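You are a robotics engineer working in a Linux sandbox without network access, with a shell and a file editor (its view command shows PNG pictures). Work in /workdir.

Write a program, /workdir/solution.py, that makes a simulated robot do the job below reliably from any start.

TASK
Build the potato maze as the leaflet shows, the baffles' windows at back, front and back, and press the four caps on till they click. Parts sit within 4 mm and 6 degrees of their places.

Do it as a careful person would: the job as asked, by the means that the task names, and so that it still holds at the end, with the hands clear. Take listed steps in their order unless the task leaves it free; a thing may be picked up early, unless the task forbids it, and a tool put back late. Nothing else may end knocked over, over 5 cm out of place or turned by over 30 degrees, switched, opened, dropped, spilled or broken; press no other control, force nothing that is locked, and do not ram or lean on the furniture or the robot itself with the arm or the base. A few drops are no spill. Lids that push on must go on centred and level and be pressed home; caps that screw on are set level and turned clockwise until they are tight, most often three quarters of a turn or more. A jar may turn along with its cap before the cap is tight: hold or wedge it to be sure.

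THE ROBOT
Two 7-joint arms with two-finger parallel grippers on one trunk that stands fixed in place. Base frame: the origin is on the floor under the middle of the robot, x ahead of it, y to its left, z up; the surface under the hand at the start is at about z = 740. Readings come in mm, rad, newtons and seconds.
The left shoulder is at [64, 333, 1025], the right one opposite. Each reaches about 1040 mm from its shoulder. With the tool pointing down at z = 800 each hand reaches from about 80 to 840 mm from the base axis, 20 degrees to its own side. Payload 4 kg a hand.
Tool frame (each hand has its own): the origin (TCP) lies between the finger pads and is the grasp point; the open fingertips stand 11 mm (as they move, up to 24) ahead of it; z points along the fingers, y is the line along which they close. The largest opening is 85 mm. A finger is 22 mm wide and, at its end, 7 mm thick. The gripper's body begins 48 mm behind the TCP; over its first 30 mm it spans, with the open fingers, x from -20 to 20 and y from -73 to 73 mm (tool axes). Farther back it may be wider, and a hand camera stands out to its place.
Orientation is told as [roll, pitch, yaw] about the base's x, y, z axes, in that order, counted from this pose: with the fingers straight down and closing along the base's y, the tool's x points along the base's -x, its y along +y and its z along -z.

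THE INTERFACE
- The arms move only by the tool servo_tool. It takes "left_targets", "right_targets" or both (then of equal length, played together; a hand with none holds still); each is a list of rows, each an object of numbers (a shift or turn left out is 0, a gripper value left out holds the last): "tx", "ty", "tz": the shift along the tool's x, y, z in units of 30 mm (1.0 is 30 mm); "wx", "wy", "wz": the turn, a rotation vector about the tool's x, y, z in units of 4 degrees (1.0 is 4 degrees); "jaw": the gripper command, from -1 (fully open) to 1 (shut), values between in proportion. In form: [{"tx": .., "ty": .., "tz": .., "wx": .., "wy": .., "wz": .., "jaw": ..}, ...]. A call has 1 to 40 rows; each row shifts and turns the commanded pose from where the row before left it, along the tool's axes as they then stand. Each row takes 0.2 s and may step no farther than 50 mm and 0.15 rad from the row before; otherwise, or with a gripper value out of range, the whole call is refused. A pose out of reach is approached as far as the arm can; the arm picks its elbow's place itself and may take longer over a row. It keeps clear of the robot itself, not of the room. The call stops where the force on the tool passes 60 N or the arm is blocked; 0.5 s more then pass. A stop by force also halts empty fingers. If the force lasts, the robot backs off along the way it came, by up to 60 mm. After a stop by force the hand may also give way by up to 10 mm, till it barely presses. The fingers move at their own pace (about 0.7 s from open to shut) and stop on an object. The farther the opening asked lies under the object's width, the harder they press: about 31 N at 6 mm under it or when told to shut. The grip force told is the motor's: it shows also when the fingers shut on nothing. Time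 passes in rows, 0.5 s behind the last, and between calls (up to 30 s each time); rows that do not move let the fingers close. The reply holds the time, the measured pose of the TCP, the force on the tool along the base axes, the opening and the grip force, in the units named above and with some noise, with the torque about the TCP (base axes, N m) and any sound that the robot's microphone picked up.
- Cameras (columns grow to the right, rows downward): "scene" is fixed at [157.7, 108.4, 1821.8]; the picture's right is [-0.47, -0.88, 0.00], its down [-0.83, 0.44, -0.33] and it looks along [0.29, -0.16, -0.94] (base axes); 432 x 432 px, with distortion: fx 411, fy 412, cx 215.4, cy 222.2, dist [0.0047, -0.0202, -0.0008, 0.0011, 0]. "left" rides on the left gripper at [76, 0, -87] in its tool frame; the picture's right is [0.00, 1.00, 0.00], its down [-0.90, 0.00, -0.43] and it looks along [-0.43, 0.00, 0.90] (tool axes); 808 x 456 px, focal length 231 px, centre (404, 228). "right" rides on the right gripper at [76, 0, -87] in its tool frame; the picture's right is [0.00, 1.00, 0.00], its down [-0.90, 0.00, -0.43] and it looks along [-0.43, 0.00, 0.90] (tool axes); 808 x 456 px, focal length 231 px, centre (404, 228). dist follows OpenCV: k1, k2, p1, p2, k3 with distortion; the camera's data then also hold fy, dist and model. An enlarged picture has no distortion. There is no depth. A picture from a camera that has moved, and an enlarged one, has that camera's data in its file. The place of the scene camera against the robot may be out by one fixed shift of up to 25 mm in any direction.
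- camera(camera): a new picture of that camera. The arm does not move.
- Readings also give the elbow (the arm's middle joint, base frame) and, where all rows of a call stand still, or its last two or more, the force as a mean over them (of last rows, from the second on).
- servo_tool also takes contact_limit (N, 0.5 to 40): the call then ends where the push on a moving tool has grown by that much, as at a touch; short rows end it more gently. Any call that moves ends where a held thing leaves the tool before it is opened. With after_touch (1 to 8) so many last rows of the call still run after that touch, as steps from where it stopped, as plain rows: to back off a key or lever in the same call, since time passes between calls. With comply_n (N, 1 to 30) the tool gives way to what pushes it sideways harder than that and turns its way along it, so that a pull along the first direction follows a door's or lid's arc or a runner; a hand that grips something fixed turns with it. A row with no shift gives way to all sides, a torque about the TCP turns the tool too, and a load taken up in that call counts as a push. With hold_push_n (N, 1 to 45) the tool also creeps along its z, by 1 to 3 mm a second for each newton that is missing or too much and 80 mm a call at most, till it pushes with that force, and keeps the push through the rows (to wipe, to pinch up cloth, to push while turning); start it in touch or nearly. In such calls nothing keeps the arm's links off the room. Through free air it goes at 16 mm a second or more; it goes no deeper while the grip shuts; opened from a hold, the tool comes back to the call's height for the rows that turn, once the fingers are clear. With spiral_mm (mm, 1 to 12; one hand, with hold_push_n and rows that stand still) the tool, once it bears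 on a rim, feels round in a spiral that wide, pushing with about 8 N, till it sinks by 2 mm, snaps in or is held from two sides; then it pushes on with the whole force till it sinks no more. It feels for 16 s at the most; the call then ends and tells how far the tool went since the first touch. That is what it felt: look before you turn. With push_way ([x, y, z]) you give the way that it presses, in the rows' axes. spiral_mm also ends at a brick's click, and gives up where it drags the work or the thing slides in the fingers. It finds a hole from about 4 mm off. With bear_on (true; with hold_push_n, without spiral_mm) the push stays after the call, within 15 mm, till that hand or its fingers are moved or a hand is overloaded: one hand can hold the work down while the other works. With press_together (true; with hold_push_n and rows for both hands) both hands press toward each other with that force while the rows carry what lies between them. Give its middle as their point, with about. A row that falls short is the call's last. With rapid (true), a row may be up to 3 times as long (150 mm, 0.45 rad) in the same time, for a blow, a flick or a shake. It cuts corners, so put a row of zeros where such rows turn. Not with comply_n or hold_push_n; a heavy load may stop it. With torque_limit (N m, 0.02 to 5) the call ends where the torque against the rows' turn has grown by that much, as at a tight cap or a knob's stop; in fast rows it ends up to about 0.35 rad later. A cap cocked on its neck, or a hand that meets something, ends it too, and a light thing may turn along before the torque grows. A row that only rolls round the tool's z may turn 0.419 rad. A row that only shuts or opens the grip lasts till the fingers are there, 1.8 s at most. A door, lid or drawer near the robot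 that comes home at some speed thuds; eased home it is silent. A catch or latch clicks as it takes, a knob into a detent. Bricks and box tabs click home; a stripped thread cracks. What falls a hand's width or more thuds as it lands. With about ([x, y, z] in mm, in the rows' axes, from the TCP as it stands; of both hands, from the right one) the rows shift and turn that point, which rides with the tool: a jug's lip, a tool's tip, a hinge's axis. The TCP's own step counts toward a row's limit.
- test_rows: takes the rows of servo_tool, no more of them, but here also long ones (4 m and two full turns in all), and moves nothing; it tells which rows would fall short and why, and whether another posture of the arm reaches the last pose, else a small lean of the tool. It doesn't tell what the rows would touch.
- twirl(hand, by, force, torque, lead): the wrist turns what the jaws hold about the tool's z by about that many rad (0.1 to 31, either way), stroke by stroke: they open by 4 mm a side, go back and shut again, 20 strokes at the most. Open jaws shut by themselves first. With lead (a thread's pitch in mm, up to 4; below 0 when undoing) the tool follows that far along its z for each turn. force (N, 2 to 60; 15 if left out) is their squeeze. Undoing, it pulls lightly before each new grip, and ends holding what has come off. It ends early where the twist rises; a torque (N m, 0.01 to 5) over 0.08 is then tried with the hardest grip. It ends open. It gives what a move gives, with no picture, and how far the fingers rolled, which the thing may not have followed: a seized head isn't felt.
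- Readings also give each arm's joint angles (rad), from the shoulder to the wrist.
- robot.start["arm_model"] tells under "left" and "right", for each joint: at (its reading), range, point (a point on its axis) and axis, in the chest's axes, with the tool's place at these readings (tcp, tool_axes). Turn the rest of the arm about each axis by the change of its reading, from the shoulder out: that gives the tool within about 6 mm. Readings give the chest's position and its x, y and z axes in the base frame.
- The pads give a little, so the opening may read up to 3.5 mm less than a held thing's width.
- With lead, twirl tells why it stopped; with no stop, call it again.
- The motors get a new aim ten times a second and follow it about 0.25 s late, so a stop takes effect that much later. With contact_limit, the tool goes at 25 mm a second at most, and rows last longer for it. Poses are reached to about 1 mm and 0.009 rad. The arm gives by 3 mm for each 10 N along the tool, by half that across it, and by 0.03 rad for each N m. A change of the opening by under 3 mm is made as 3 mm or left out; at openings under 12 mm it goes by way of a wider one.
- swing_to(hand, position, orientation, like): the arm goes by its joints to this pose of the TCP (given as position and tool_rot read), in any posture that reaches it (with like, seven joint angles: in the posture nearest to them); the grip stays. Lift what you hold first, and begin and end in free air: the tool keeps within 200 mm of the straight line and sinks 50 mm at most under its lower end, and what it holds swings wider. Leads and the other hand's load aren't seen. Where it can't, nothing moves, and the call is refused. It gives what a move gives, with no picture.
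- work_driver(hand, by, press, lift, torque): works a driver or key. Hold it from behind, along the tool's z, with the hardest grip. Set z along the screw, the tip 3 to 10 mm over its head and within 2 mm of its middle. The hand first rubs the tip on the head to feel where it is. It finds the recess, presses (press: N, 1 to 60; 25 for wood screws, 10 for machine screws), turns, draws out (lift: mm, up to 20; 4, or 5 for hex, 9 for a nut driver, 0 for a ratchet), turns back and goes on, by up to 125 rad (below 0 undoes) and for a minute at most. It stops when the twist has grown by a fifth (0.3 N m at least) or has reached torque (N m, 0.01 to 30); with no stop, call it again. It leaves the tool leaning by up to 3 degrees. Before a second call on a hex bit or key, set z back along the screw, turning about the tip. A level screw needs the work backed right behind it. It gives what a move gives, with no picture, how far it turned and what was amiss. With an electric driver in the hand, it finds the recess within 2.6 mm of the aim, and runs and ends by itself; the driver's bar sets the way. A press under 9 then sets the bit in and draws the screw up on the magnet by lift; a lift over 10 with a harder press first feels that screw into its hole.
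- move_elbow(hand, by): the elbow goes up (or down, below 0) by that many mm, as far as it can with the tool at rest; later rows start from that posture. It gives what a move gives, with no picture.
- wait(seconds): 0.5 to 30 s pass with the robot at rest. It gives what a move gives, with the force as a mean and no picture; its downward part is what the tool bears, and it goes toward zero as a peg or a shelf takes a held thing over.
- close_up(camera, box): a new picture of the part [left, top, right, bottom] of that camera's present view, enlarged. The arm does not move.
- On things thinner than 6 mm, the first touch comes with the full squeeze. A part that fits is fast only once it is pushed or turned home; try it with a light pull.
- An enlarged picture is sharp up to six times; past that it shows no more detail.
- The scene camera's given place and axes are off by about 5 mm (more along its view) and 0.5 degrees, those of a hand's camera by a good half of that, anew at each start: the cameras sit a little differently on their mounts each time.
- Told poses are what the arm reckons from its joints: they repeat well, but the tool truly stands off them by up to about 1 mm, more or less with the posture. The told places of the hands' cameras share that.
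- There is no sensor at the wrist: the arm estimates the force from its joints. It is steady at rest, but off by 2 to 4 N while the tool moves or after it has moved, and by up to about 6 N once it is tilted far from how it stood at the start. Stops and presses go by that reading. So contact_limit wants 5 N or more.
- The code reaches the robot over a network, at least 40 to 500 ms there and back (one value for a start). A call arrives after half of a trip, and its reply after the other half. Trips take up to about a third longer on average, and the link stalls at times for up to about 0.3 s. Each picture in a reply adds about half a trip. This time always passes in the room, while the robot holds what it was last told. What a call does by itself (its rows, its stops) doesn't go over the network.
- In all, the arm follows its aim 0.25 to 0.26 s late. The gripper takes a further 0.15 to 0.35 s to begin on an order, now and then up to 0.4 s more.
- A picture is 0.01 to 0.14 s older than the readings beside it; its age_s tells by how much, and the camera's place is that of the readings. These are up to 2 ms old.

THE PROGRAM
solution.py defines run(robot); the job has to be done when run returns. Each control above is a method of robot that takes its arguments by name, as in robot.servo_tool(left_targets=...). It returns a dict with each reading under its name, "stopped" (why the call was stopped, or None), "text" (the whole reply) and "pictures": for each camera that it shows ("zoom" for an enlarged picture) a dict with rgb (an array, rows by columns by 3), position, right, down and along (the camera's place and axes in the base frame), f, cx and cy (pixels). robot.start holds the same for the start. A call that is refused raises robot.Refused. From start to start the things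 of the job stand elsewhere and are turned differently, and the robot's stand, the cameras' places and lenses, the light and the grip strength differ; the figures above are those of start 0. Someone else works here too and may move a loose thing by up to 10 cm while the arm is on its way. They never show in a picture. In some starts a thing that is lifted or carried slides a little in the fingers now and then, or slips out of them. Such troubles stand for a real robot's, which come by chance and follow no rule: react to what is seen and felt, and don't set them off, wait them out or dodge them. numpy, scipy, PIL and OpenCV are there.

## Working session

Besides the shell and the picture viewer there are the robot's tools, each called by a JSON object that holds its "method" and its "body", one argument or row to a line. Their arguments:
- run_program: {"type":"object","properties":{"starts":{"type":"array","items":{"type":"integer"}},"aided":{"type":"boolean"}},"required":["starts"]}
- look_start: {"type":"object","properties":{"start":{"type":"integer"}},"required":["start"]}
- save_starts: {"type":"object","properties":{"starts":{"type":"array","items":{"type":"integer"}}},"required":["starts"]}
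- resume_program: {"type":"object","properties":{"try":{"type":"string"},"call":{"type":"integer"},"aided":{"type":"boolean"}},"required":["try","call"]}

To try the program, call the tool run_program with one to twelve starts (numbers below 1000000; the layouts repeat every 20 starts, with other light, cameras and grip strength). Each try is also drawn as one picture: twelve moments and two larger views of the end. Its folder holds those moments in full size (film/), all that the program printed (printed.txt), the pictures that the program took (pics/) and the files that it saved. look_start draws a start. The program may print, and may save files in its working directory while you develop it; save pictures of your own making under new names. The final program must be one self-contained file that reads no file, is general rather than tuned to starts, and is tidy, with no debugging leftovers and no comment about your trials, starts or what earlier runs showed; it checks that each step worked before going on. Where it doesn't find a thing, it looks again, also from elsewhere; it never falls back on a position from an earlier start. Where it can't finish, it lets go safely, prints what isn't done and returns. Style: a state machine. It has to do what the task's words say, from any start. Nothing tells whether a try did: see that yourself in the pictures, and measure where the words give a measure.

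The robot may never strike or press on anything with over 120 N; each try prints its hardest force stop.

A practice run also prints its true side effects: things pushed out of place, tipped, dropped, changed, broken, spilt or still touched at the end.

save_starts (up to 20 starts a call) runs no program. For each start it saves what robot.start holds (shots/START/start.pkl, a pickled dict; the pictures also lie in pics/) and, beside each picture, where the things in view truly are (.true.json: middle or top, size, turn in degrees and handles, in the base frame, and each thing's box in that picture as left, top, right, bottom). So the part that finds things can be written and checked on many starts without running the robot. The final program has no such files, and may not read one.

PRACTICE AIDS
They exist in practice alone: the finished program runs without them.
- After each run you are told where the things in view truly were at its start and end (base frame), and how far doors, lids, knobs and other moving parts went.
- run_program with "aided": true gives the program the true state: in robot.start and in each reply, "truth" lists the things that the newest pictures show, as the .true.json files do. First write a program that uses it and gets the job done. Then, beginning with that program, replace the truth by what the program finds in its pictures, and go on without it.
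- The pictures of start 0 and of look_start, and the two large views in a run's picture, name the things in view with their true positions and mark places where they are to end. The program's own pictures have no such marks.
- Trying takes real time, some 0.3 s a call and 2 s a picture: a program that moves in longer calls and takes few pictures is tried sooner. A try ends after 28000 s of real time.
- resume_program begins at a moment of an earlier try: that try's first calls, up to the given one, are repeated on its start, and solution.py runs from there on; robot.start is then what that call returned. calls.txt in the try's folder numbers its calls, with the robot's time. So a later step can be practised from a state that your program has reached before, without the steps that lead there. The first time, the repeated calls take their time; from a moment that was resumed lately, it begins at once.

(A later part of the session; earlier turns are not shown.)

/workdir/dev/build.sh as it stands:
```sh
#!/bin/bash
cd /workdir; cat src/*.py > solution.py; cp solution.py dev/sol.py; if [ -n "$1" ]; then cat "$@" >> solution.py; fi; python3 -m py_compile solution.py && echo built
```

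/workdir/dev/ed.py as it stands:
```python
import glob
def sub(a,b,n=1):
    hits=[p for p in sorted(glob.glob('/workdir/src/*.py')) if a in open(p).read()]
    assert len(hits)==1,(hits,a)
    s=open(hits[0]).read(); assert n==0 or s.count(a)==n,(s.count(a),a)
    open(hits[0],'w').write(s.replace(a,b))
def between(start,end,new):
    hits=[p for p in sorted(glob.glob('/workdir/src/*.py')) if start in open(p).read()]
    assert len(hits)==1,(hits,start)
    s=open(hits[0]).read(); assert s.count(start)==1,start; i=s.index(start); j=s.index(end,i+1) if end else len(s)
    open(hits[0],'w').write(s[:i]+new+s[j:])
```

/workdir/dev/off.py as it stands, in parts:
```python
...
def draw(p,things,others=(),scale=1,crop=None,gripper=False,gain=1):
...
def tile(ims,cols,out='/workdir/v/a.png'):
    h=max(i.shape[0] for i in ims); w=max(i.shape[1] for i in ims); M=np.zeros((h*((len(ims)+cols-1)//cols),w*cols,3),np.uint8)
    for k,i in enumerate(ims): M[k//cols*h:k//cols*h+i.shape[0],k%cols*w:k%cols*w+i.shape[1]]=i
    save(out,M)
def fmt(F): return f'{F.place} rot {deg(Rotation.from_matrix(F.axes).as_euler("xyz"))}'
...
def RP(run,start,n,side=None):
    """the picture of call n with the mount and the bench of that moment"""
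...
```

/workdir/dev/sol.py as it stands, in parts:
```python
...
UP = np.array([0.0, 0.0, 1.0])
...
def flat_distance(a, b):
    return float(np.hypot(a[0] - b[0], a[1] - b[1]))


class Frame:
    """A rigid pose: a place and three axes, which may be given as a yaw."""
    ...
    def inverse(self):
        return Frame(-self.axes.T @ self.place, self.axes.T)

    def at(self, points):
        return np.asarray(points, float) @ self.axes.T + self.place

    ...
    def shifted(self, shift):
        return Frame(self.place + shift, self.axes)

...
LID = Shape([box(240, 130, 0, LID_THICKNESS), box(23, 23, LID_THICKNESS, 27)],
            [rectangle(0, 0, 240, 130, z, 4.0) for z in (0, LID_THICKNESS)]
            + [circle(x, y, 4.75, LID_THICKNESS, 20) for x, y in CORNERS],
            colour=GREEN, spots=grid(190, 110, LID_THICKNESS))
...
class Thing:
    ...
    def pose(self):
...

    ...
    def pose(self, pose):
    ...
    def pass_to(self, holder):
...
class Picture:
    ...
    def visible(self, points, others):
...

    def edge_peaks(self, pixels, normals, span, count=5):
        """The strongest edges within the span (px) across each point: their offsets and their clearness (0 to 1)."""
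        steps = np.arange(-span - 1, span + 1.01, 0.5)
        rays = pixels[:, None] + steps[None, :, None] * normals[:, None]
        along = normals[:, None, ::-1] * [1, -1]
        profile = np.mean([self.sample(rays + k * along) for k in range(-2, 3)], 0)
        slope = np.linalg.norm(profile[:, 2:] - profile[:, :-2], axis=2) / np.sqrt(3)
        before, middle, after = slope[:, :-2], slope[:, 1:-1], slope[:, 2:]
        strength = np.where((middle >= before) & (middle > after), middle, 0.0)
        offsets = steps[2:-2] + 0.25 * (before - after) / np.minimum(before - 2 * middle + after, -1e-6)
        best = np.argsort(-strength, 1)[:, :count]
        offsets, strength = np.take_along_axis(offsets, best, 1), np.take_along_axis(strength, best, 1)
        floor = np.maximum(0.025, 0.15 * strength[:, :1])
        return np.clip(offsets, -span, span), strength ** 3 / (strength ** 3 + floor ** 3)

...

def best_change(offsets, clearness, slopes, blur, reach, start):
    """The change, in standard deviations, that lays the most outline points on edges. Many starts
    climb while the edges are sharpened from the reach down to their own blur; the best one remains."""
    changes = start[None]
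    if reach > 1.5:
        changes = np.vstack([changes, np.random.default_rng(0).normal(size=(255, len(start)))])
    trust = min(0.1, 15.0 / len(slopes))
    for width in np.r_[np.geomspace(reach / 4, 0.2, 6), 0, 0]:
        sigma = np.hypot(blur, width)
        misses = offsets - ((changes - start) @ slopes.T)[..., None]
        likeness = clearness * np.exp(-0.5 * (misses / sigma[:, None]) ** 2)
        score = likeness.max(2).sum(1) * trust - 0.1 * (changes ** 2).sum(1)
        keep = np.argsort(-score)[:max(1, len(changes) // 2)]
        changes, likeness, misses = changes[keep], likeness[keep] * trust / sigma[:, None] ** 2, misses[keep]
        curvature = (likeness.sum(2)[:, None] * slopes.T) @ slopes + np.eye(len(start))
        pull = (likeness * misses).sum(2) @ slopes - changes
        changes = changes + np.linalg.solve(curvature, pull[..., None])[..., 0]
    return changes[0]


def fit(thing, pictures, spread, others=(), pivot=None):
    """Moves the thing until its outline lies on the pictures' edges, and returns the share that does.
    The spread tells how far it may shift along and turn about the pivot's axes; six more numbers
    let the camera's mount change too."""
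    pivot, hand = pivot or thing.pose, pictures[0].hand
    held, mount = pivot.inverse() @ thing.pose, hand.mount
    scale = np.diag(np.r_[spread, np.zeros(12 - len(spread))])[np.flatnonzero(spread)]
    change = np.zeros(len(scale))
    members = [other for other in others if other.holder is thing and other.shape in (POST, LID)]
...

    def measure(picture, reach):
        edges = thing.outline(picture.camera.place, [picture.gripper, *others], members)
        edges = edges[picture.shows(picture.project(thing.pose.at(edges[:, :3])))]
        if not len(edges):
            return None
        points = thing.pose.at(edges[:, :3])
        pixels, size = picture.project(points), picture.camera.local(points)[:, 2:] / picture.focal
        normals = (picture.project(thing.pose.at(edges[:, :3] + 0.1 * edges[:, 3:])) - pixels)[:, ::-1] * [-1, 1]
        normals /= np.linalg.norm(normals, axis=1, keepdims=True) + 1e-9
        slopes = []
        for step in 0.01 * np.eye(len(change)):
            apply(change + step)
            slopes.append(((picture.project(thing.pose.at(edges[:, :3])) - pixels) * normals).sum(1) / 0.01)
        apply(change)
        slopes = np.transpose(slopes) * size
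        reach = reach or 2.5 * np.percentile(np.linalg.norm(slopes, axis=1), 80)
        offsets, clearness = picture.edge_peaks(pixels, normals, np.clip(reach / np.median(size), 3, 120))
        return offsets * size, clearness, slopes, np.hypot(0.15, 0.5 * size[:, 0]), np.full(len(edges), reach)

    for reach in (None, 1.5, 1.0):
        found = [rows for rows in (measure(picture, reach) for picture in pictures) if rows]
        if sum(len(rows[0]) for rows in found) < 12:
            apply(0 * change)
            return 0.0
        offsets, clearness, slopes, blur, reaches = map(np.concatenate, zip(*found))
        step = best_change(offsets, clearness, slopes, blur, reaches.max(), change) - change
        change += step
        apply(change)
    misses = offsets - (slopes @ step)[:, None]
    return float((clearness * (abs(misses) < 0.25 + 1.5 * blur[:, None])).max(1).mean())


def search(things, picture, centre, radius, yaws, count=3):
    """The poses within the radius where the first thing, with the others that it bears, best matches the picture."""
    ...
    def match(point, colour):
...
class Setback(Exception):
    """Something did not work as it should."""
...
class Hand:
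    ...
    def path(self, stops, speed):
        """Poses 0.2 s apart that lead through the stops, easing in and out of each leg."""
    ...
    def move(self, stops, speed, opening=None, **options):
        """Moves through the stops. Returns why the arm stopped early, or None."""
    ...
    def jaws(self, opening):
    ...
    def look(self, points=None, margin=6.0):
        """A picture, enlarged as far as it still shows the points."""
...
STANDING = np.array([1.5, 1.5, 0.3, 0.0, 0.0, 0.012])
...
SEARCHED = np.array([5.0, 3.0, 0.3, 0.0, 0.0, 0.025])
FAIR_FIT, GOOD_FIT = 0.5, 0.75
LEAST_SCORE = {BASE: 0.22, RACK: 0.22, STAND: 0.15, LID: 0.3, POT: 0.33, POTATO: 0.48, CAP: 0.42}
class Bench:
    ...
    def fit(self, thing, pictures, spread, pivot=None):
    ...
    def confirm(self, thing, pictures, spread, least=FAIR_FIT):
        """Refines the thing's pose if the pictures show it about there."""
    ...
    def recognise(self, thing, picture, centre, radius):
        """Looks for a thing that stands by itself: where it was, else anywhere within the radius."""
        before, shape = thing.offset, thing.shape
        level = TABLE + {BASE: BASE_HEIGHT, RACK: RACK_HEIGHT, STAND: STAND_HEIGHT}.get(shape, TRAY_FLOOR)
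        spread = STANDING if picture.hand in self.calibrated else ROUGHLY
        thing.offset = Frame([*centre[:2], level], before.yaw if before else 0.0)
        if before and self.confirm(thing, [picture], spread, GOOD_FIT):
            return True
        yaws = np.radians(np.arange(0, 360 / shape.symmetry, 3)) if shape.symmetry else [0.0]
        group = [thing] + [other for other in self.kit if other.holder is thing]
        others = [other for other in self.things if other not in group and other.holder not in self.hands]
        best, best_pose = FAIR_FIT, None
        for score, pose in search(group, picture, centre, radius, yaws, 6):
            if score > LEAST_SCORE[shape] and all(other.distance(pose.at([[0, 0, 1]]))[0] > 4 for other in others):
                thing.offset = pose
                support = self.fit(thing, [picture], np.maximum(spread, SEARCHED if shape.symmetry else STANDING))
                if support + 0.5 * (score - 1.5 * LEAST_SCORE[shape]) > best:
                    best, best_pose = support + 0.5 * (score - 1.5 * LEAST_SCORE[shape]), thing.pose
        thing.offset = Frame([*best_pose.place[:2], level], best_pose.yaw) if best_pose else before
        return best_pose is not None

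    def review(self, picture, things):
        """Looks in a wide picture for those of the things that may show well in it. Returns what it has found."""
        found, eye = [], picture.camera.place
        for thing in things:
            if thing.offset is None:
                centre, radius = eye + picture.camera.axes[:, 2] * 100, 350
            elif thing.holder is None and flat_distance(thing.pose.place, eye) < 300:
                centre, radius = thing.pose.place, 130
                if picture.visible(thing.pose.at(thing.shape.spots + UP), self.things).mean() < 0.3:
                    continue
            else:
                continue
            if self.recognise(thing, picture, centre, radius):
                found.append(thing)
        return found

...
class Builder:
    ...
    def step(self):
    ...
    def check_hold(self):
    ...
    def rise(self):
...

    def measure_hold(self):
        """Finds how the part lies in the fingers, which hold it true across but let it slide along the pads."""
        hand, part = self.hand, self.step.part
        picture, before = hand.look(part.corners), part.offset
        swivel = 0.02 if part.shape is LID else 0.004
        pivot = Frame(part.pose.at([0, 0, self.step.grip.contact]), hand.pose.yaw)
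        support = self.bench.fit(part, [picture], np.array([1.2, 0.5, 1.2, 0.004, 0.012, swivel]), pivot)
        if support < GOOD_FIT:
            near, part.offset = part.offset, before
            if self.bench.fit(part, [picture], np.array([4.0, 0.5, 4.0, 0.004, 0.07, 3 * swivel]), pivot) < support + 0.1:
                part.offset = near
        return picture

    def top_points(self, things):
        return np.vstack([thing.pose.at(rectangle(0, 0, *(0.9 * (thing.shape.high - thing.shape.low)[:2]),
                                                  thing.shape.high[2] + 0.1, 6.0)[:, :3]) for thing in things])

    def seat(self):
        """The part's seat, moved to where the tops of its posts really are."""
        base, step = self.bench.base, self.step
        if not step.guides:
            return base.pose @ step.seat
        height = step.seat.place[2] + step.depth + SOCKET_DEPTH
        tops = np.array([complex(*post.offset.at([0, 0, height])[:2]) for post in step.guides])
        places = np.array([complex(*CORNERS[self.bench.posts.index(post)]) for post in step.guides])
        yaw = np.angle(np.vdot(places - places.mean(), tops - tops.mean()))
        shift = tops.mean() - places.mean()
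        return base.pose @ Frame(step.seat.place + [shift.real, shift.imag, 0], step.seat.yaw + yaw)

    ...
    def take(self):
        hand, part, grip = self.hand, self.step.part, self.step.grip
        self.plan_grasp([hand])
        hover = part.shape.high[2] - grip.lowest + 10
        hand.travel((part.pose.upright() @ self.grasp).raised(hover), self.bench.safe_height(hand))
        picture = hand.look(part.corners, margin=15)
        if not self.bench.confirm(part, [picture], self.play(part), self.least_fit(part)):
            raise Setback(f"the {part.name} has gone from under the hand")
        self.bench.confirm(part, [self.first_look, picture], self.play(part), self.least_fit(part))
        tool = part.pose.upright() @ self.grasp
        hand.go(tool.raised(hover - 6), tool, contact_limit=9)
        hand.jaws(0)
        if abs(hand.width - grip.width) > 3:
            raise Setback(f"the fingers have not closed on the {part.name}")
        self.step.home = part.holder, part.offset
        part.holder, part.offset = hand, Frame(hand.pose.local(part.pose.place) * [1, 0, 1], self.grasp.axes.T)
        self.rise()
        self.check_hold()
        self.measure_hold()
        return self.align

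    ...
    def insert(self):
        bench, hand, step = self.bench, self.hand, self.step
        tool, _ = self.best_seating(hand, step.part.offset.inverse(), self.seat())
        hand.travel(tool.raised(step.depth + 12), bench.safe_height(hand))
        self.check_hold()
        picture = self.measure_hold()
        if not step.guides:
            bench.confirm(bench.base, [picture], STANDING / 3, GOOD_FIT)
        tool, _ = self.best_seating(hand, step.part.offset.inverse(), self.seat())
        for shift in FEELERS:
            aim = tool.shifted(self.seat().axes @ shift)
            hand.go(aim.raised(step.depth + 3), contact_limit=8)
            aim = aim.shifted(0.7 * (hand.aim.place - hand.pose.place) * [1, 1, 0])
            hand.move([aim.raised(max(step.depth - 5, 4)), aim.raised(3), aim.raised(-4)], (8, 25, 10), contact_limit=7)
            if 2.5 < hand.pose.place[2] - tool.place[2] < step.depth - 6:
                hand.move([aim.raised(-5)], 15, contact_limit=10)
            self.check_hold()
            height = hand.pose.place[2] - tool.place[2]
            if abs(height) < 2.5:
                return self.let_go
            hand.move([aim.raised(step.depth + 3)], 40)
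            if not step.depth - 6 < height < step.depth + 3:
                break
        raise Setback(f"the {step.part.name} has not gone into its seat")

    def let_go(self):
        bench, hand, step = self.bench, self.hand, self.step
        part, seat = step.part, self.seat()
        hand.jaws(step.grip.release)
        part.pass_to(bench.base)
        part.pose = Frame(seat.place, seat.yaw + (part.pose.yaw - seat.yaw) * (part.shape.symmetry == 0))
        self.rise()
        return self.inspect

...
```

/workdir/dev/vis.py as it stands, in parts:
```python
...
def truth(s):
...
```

```bash
cd /workdir && cat > dev/sumr.py <<'E'
"""compact per-part summary of a run log"""
import sys,re,glob
for R in sys.argv[1:]:
    print('#####',R); state=''; line=''; part=None
    for l in open(R+'/log.txt'):
        if l.startswith('=='):
            m=re.match(r'== (\w+) (.*?) ?#(\d+)',l); state=m[1]
            if state in('approach','press','survey'): print(line); line=f'{m[2][:8] or state} #{m[3]}:'
            line+=' |'+state[:3]
        elif l.startswith('!!'): line+=' !!'+l[11:60].strip()
        elif l.startswith('    fit'):
            m=re.match(r'    fit (.*?) \[.*?-> (\S+)',l); t=re.search(r'TRUTH d\[(.*?)\]',l)
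            e=''
            if t: v=[float(x) for x in t[1].split()]; e=f'({(v[0]**2+v[1]**2)**.5:.1f})'
            line+=f' {m[1][:2]}{m[2][1:]}{e}'
        elif l.startswith('    search'): line+=' S'
        elif 'stopped' in l: line+=' *'
        elif 'snap' in l: line+=' SNAP'+re.search(r'F\[.*?\]',l)[0]
    print(line)
E
python3 dev/sumr.py runs/014_start34 | cut -c1-330
```

```text
##### runs/014_start34

pot #0: |sur S ba.80(4.4) ba.49(43.6) ba.53(5.0) ba.39(4.9) ba.34(16.7) ba.39(38.5) S ra.92 ra.43 ra.60 ra.44 ra.83 ra.46 S S li.70(3.7) li.60(10.0) li.47(18.3) li.51(16.3) |cal ba.91(0.3) ba.91(0.3) li.97(0.5) li.97(0.5) |tak S po.77 po.77 po.64 po.05 po.15 po.05 S po.50(3.8) S po.79(2.2) po.31(8.2) S ca.58(67.8) ca.56(46.4) ca
pot #20: |app po.44(2.8) S po.89(0.6) |tak po.97(0.7) po.95(0.7) po.88(0.7) |ali ba.71(0.8) S ba.72(0.8) ba.50(0.9) ba.31(45.7) ba.29(9.2) ba.31(7.7) ba.27(13.4) |ins po.93(0.5) ba.89(1.0) |let |ins ba.71(0.7) po.96(0.7)
potato #41: |app po.65(1.1) S po.65(1.3) |tak po.60(0.4) po.69(0.4) po.67(0.3) po.67(0.3) |ali ba.69(0.8) S ba.70(0.8) ba.19(12.3) ba.15(13.9) ba.56(0.8) ba.12(101.5) ba.28(9.4) |ins po.70(0.6) po.70(0.4) ba.80(1.0) * |let |ins ba.81(0.5) po.66(0.7)
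baffle 1 #61: |app ra.78 ba.74(0.4) |tak ba.75(0.4) ba.76(0.4) ba.88(0.7) |ali ba.97(0.5) |ins ba.94(0.7) ba.92(0.6) * |let |ins ba.95(0.5) ba.77(0.8)
baffle 2 #81: |app ra.92 ba.68(0.8) |tak ba.87(0.6) ba.83(0.5) ba.87(0.9) |ali ba.88(0.4) |ins ba.98(1.4) ba.84(0.5) * |let |ins ba.79(0.5) ba.87(0.2)
baffle 3 #101: |app ra.96 ba.66(0.1) |tak ba.87(0.1) ba.76(0.1) ba.92(1.1) |ali ba.95(0.4) |ins ba.89(1.6) ba.82(0.2) |let |ins ba.88(0.4) ba.92(0.1)
post 1 #121: |app po.84 po.88(0.5) |tak po.95(0.6) po.93(0.5) po.88(1.2) |ali ba.91(0.4) |ins po.86(0.8) ba.85(0.7) |let |ins ba.85(0.6) po.88(0.6)
post 2 #142: |app po.90 po.87(0.4) |tak po.86(0.5) po.87(0.5) po.87(0.8) |ali ba.91(0.8) |ins po.94(0.2) ba.81(0.3) * |let |ins ba.96(0.3) po.97(0.7)
post 3 #166: |app po.84 po.96(0.4) |tak po.97(0.6) po.87(0.6) po.93(0.9) |ali ba.82(0.4) |ins po.85(0.2) ba.87(0.6) * |let |ins ba.88(0.7) po.91(0.7)
post 4 #187: |app po.80 po.93(0.8) |tak po.97(0.6) po.96(0.6) po.88(0.4) |ali ba.84(1.0) |ins po.92(0.9) ba.73(1.3) |let |ins ba.82(1.1) po.88(0.8)
window w #207: |app ra.68 S ra.68 ra.32 ra.37 ra.42 wi.75(0.3) |tak wi.90(0.0) wi.82(0.1) wi.87(0.9) |ali ba.81(0.3) po.82(0.5) po.87(0.4) |ins wi.83(0.3) * |let |ins ba.79(0.1) wi.99(0.8)
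short wa #227: |app ra.86 sh.77(0.5) |tak sh.92(0.4) sh.84(0.5) sh.96(1.2) |ali ba.72(0.5) S ba.72(0.5) po.88(0.5) po.61(0.4) |ins sh.87(1.0) |let |ins ba.84(0.6) sh.98(0.6)
long wal #248: |app ra.80 lo.95(0.8) |tak lo.96(0.8) lo.95(0.9) lo.92(0.3) |ali ba.74(0.9) S ba.75(1.0) po.75(1.1) po.69(0.7) |ins lo.94(0.9) * |let |ins ba.63(0.8) lo.95(0.4)
clear pa #269: |app ra.82 cl.44(2.2) |tak cl.52(1.9) cl.52(1.9) cl.74(0.5) cl.76(0.7) |ali ba.74(1.1) S ba.73(1.1) po.75(0.5) po.85(0.9) |ins cl.68(0.5) cl.67(0.8) * |let |ins ba.73(0.7) cl.68(0.7)
lid #289: |app li.99(0.6) |tak li.98(0.5) li.98(0.6) li.99(0.5) |ali ba.80(0.7) po.00(0.6) po.77(1.1) po.88(1.3) po.84(0.8) |ins li.99(0.2) * |let |ins ba.87(1.2) li.98(0.8)
cap 1 #310: |app ca.89(0.6) |tak ca.93(0.7) ca.93(0.7) ca.98(0.2) |ali ba.84(1.4) po.94(0.7) |ins ca.97(0.3) * |let |ins ba.84(1.4) ca.98(0.3)
cap 2 #331: |app ca.98(427.8) |tak ca.99(427.9) ca.99(427.9) ca.98(427.3) |ali ba.88(0.8) po.96(0.4) |ins ca.99(210.4) |let |ins ba.99(0.8) ca.98(209.5)
cap 3 #353: |app ca.98(409.3) |tak ca.98(409.3) ca.98(409.4) ca.95(409.2) |ali ba.87(0.4) po.00(0.6) |ins ca.99(232.1) |let |ins ba.99(0.5) ca.81(231.5)
cap 4 #374: |app ca.86(383.6) |tak ca.88(383.4) ca.87(383.4) ca.96(382.6) |ali ba.97(1.4) po.88(0.5) |ins ca.99(100.5) |let |ins ba.99(1.2) ca.99(99.7)
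press #396: |pre ca.99(0.3) SNAPF[-0.5  2.4 19.7]
press #410: |pre ca.97(210.2) SNAPF[-2.1  1.5 21.5]
press #422: |pre ca.98(233.1) SNAPF[-2.3  2.  22. ]
press #434: |pre ca.98(100.5) SNAPF[-0.6  2.1 15.3] |cle
```

```bash
cd /workdir && cat > dev/t6.py <<'E'
from off import *
ims=[]
for n in (282,285,289,294):
    p,b=RP(14,38,n); t=b.panels[5]
    ims.append(draw(p,[t],[x for x in b.things if x is not t],scale=1)); print(p.focal)
tile(ims,2)
E
python3 dev/t6.py
```

```text
356.4
311.3
230.7
230.7
```

View /workdir/v/a.png

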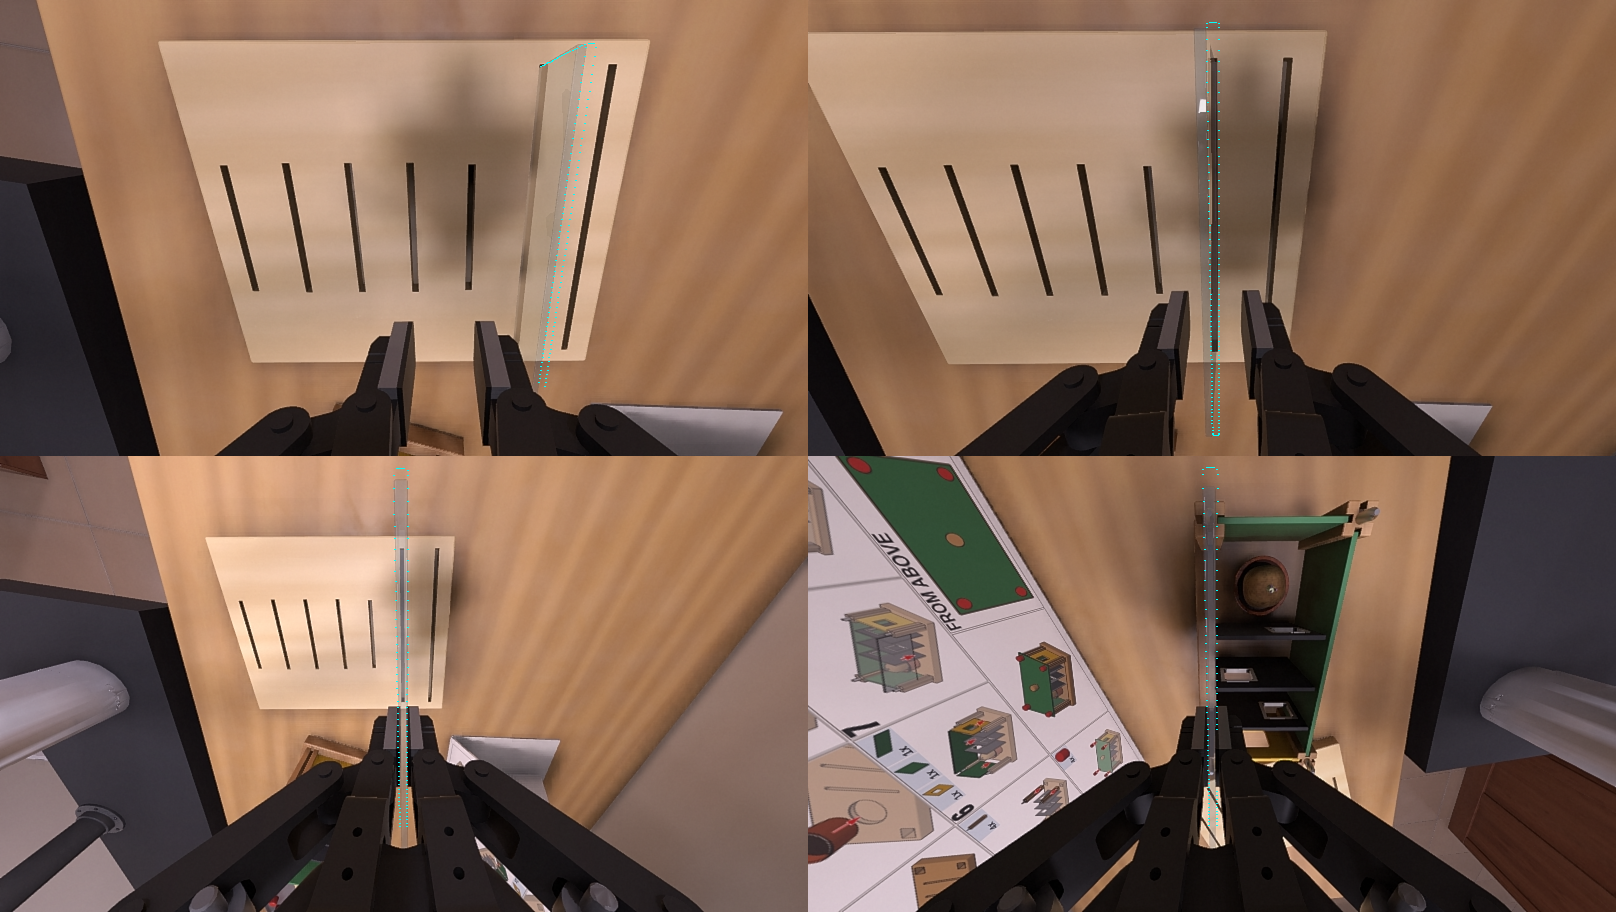

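```bash
cd /workdir && cat > dev/slides.py <<'E'
"""truth of the held part in the tool's frame, picture by picture; prints changes"""
import sys,json,numpy as np
TN={'pot':'clay pot','potato':'seed potato','lid':'maze lid','cap':'post cap','post':'corner post','baffle':'black baffle'}
for R in sys.argv[1:]:
    T={n:t for n,t in map(json.loads,open(R+'/truth.jsonl'))}; last={}
    for d in map(json.loads,open(R+'/pics.jsonl')):
        for name,holder,off in d['things']:
            if holder==d['side'] and d['n'] in T:
                p,A=map(np.array,d['tool']); c=[t for t in T[d['n']] if t['name']==TN.get(name.split()[0],name)]
                if not c: continue
                t=min(c,key=lambda t:np.linalg.norm(p-t['centre'])); yaw=np.arctan2(A[1,0],A[0,0])
                v=np.array(t['centre'])-p; v=np.array([v[0]*np.cos(yaw)+v[1]*np.sin(yaw),-v[0]*np.sin(yaw)+v[1]*np.cos(yaw),v[2],t['tilt'],(t['yaw']-np.degrees(yaw))%90])
                if np.linalg.norm(v[:3])>150: continue
                if name in last and d['n']-last[name][0]<12:
                    e=v-last[name][1]; e[4]=(e[4]+45)%90-45
                    if abs(e[2])>1.6 or np.hypot(*e[:2])>2.6 or abs(e[3])>1 or abs(e[4])>1.6: print(R[5:],name,last[name][0],'->',d['n'],'dx dy dz dtilt dyaw',np.round(e,1))
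                last[name]=d['n'],v
E
python3 dev/slides.py runs/014_*; python3 - <<'E'
import json
for R in ('27','34','38'):
    L=[json.loads(l) for l in open(f'/workdir/runs/014_start{R}/truth.jsonl')]
    last={}
    for n,T in L:
        b=[t for t in T if t['name']=='black baffle']
        if len(b)==3: last=b
    print(R,[(t['centre'],t['tilt']) for t in last])
print({t['name']:t.get('size') for n,T in L[:12] for t in T})
E
```

```text
014_start20 pot 29 -> 31 dx dy dz dtilt dyaw [ 0.2  0.8 -0.3  0.   4.1]
014_start34 pot 30 -> 32 dx dy dz dtilt dyaw [-0.2 -0.3 -0.2  0.   2.2]
014_start34 window wall 216 -> 218 dx dy dz dtilt dyaw [-0.1 -0.1 -3.   0.   0.6]
014_start34 lid 299 -> 301 dx dy dz dtilt dyaw [ 1.   0.2 -3.6  0.  -0.6]
014_start34 cap 4 386 -> 389 dx dy dz dtilt dyaw [-34.1  -0.4   9.7   0.    0. ]
014_start38 clear pane 289 -> 291 dx dy dz dtilt dyaw [ 1.3  0.7 -5.7  0.  -0.2]
27 [([434.0, 64.0, 801.0], 4), ([477.0, 54.0, 801.0], 0), ([514.0, 44.0, 801.0], 4)]
34 [([579.0, 222.0, 801.0], 4), ([536.0, 217.0, 801.0], 1), ([492.0, 214.0, 801.0], 3)]
38 [([419.0, 136.0, 801.0], 4), ([428.0, 179.0, 801.0], 0), ([436.0, 220.0, 801.0], 1)]
{'maze base': [244.0, 134.0, 24.0], 'window wall': [88.0, 4.0, 89.0], 'black baffle': [90.0, 4.0, 102.0], 'short wall': [88.0, 4.0, 89.0], 'clear pane': [198.0, 4.0, 89.0], 'long wall': [198.0, 4.0, 89.0], 'corner post': [20.0, 20.0, 124.0], 'clay pot': [54.0, 54.0, 37.0], 'seed potato': [37.0, 37.0, 55.0], 'maze lid': [240.0, 130.0, 27.0], 'post cap': [20.0, 20.0, 17.0]}
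```

```bash
cd /workdir && cat > dev/e3.py <<'E'
import sys; sys.path.insert(0,'dev')
from ed import *
between("def best_change(", "def fit(", '''def best_change(offsets, clearness, slopes, blur, reach, start):
    """The change, in standard deviations, that lays the most outline points on edges. Many starts
    climb while the edges are sharpened from the reach down to their own blur; the best one remains.
    Points count for more where few others tell the same, as at the ends of a long thing."""
    changes = start[None]
    if reach.max() > 1.5:
        changes = np.vstack([changes, np.random.default_rng(0).normal(size=(255, len(start)))])
    leverage = (slopes * np.linalg.solve(slopes.T @ slopes + np.eye(len(start)), slopes.T).T).sum(1)
    trust = min(0.1, 15.0 / len(slopes)) * np.clip(leverage / leverage.mean(), 0.5, 8.0)
    for width in [*np.geomspace(reach / 4, 0.2, 6), 0, 0]:
        sigma = np.hypot(blur, width)
        misses = offsets - ((changes - start) @ slopes.T)[..., None]
        likeness = clearness * np.exp(-0.5 * (misses / sigma[:, None]) ** 2)
        score = likeness.max(2) @ trust - 0.1 * (changes ** 2).sum(1)
        keep = np.argsort(-score)[:max(1, len(changes) // 2)]
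        changes, likeness, misses = changes[keep], likeness[keep] * (trust / sigma ** 2)[:, None], misses[keep]
        curvature = (likeness.sum(2)[:, None] * slopes.T) @ slopes + np.eye(len(start))
        pull = (likeness * misses).sum(2) @ slopes - changes
        changes = changes + np.linalg.solve(curvature, pull[..., None])[..., 0]
    return changes[0]


''')
sub('''        reach = reach or 2.5 * np.percentile(np.linalg.norm(slopes, axis=1), 80)
        offsets, clearness = picture.edge_peaks(pixels, normals, np.clip(reach / np.median(size), 3, 120))
        return offsets * size, clearness, slopes, np.hypot(0.15, 0.5 * size[:, 0]), np.full(len(edges), reach)
''','''        reach = np.maximum(reach, 0 if reach else 1 + 2.5 * np.linalg.norm(slopes, axis=1)) * np.ones(len(edges))
        offsets, clearness = picture.edge_peaks(pixels, normals, np.clip(reach / size[:, 0], 3, 120))
        return offsets * size, clearness, slopes, np.hypot(0.15, 0.5 * size[:, 0]), reach
''')
sub('''        reach = np.maximum(reach, 0 if reach else 1 + 2.5 * np.linalg.norm(slopes, axis=1)) * np.ones(len(edges))
''','''        reach = 1 + leeway * np.linalg.norm(slopes, axis=1)
''')
sub("def measure(picture, reach):","def measure(picture, leeway):")
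sub('''    for reach in (None, 1.5, 1.0):
        found = [rows for rows in (measure(picture, reach) for picture in pictures) if rows]''','''    for leeway in (2.5, 0.0, 0.0):
        found = [rows for rows in (measure(picture, leeway) for picture in pictures) if rows]''')
sub('''slopes, blur, reaches = map''','''slopes, blur, reach = map''')
sub('''blur, reaches.max(), change)''','''blur, reach, change)''')
sub('''    def edge_peaks(self, pixels, normals, span, count=5):
        """The strongest edges within the span (px) across each point: their offsets and their clearness (0 to 1)."""
        steps = np.arange(-span - 1, span + 1.01, 0.5)
''','''    def edge_peaks(self, pixels, normals, spans, count=5):
        """The strongest edges within each point's span (px): their offsets and their clearness (0 to 1)."""
        span = np.ceil(spans.max())
        steps = np.arange(-span - 1, span + 1.01, 0.5)
''')
sub('''np.where((middle >= before) & (middle > after), middle, 0.0)''','''middle * ((middle >= before) & (middle > after) & (abs(steps[2:-2]) <= spans[:, None]))''')
E
cp -r src /tmp/src_a; cp dev/sol.py /tmp/sol_a.py; python3 dev/e3.py && dev/build.sh && cat > dev/t6.py <<'E'
from off import *
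for R,n,k in ((38,289,5),(38,291,5),(38,294,5),(34,216,0),(34,218,0),(34,221,0)):
  try: RP(14,R,n)
  except Exception: print('none',n); continue
  for sp in ([1.5,.5,.3,.004,.004,.004],[.4,.4,4,.004,.004,.004]):
    p,b=RP(14,R,n); t=b.panels[k]; before=t.pose; piv=Frame(t.pose.at([0,0,76]),p.hand.pose.yaw)
    s=b.fit(t,[p],np.array(sp),piv); print(R,n,round(s,2),fmt(piv.inverse()@t.pose@before.inverse()@piv))
E
python3 dev/t6.py
```

```text
built
38 289 0.83 [-2.31 -0.37 -0.03] rot [0.02 0.01 0.16]
38 289 0.84 [-0.27 -0.19 -6.97] rot [0.01 0.02 0.1 ]
38 291 0.88 [-4.31 -0.22 -0.06] rot [0.01 0.03 0.01]
38 291 0.8 [-0.   -0.16 -2.23] rot [0.01 0.01 0.04]
38 294 0.87 [-4.12  0.05 -0.06] rot [-0.    0.03  0.06]
38 294 0.82 [-0.01  0.07 -1.49] rot [-0.01  0.    0.06]
34 216 0.87 [ 0.34  0.46 -0.03] rot [-0.02  0.06 -0.01]
34 216 0.9 [-0.05  0.46 -1.54] rot [-0.03  0.01 -0.01]
34 218 0.94 [-0.03  0.03  0.  ] rot [ 0.03 -0.04  0.02]
34 218 0.94 [-0.1   0.02 -1.49] rot [0.04 0.09 0.02]
34 221 0.82 [ 0.16 -0.14 -0.07] rot [-0.01  0.24  0.  ]
34 221 0.9 [-0.69 -0.13 -3.83] rot [0.02 0.07 0.02]
```

```bash
cd /workdir && cat > dev/e4.py <<'E'
import sys; sys.path.insert(0,'dev')
from ed import *
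sub('''                if picture.visible(thing.pose.at(thing.shape.spots + UP), self.things).mean() < 0.3:
''','''                others = [other for other in self.things if thing not in (other, other.holder)]
                if picture.visible(thing.pose.at(thing.shape.spots), others).mean() < 0.3:
''')
between("        thing.offset = Frame([*centre[:2], level], before", "        for score, pose in search(", '''        thing.offset = Frame([*centre[:2], level], before.yaw if before else 0.0)
        support = self.fit(thing, [picture], spread) if before else 0.0
        if support >= GOOD_FIT:
            return True
        best, best_pose = max(support, FAIR_FIT), thing.pose if support > FAIR_FIT else None
        yaws = np.radians(np.arange(0, 360 / shape.symmetry, 3)) if shape.symmetry else [0.0]
        group = [thing] + [other for other in self.kit if other.holder is thing]
        others = [other for other in self.things if other not in group and other.holder not in self.hands]
''')
between("    def measure_hold(self)", "    def top_points(", '''    def measure_hold(self, lifted=True):
        """Finds how the part lies in the fingers, which hold it true across but let it slide along the pads."""
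        hand, part = self.hand, self.step.part
        picture, before = hand.look(part.corners), part.offset
        swivel = 0.02 if part.shape is LID else 0.004
        pivot = Frame(part.pose.at([0, 0, self.step.grip.contact]), hand.pose.yaw)
        along, down = (0.5 + 4 * np.sin(hand.pose.lean), 4.0) if lifted else (1.5, 0.3)
        support = self.bench.fit(part, [picture], np.array([along, 0.5, down, 0.004, 0.006, swivel]), pivot)
        if support < GOOD_FIT and lifted:
            near, part.offset = part.offset, before
            if self.bench.fit(part, [picture], np.array([4.0, 0.5, 8.0, 0.004, 0.07, 3 * swivel]), pivot) < support + 0.1:
                part.offset = near
        return picture

''')
sub('''self.grasp.axes.T)
        self.rise()
        self.check_hold()
        self.measure_hold()
''','''self.grasp.axes.T)
        self.measure_hold(lifted=False)
        self.rise()
        self.check_hold()
''')
sub('''        if not step.guides:
            bench.confirm(bench.base, [picture], STANDING / 3, GOOD_FIT)
''','''        before = bench.base.offset
        support = bench.fit(bench.base, [picture], STANDING / 3)
        if support < GOOD_FIT or step.guides:
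            bench.base.offset = before
        if 0 < support < POOR_FIT:
            raise Setback("the maze is no longer under the hand")
''')
sub("FAIR_FIT, GOOD_FIT = 0.5, 0.75","POOR_FIT, FAIR_FIT, GOOD_FIT = 0.3, 0.5, 0.75")
sub('''            if abs(height) < 2.5:
''','''            if height < min(step.depth / 2, 12):
''')
sub('''        hand.jaws(step.grip.release)
        part.pass_to(bench.base)''','''        if flat_distance(hand.pose.place, hand.aim.place) > 0.5:
            hand.move([hand.aim.shifted((hand.pose.place - hand.aim.place) * [1, 1, 0])], 20)
        hand.jaws(step.grip.release)
        part.pass_to(bench.base)''')
E
python3 dev/e4.py && dev/build.sh dev/log.py && python3 dev/dry.py 7 2>&1 | tail -2
```

```text
built
The potato maze is built.
7 poR0/-20 poR0/-20 baL0/-68 baL0/-70 baL0/-72 poR0/-71 poR12/40 poR0/43 poR0/-67 wiL0/-73 shL0/-64 loL0/15 clL0/26 liR0/31 caR0/-56 caR0/82 caR0/58 caR0/-22 | rows 1822 calls 294 pics 120 spare 50 near 229 twist 118 clear (np.float64(4.0), 'baffle 1') cpu 8
```

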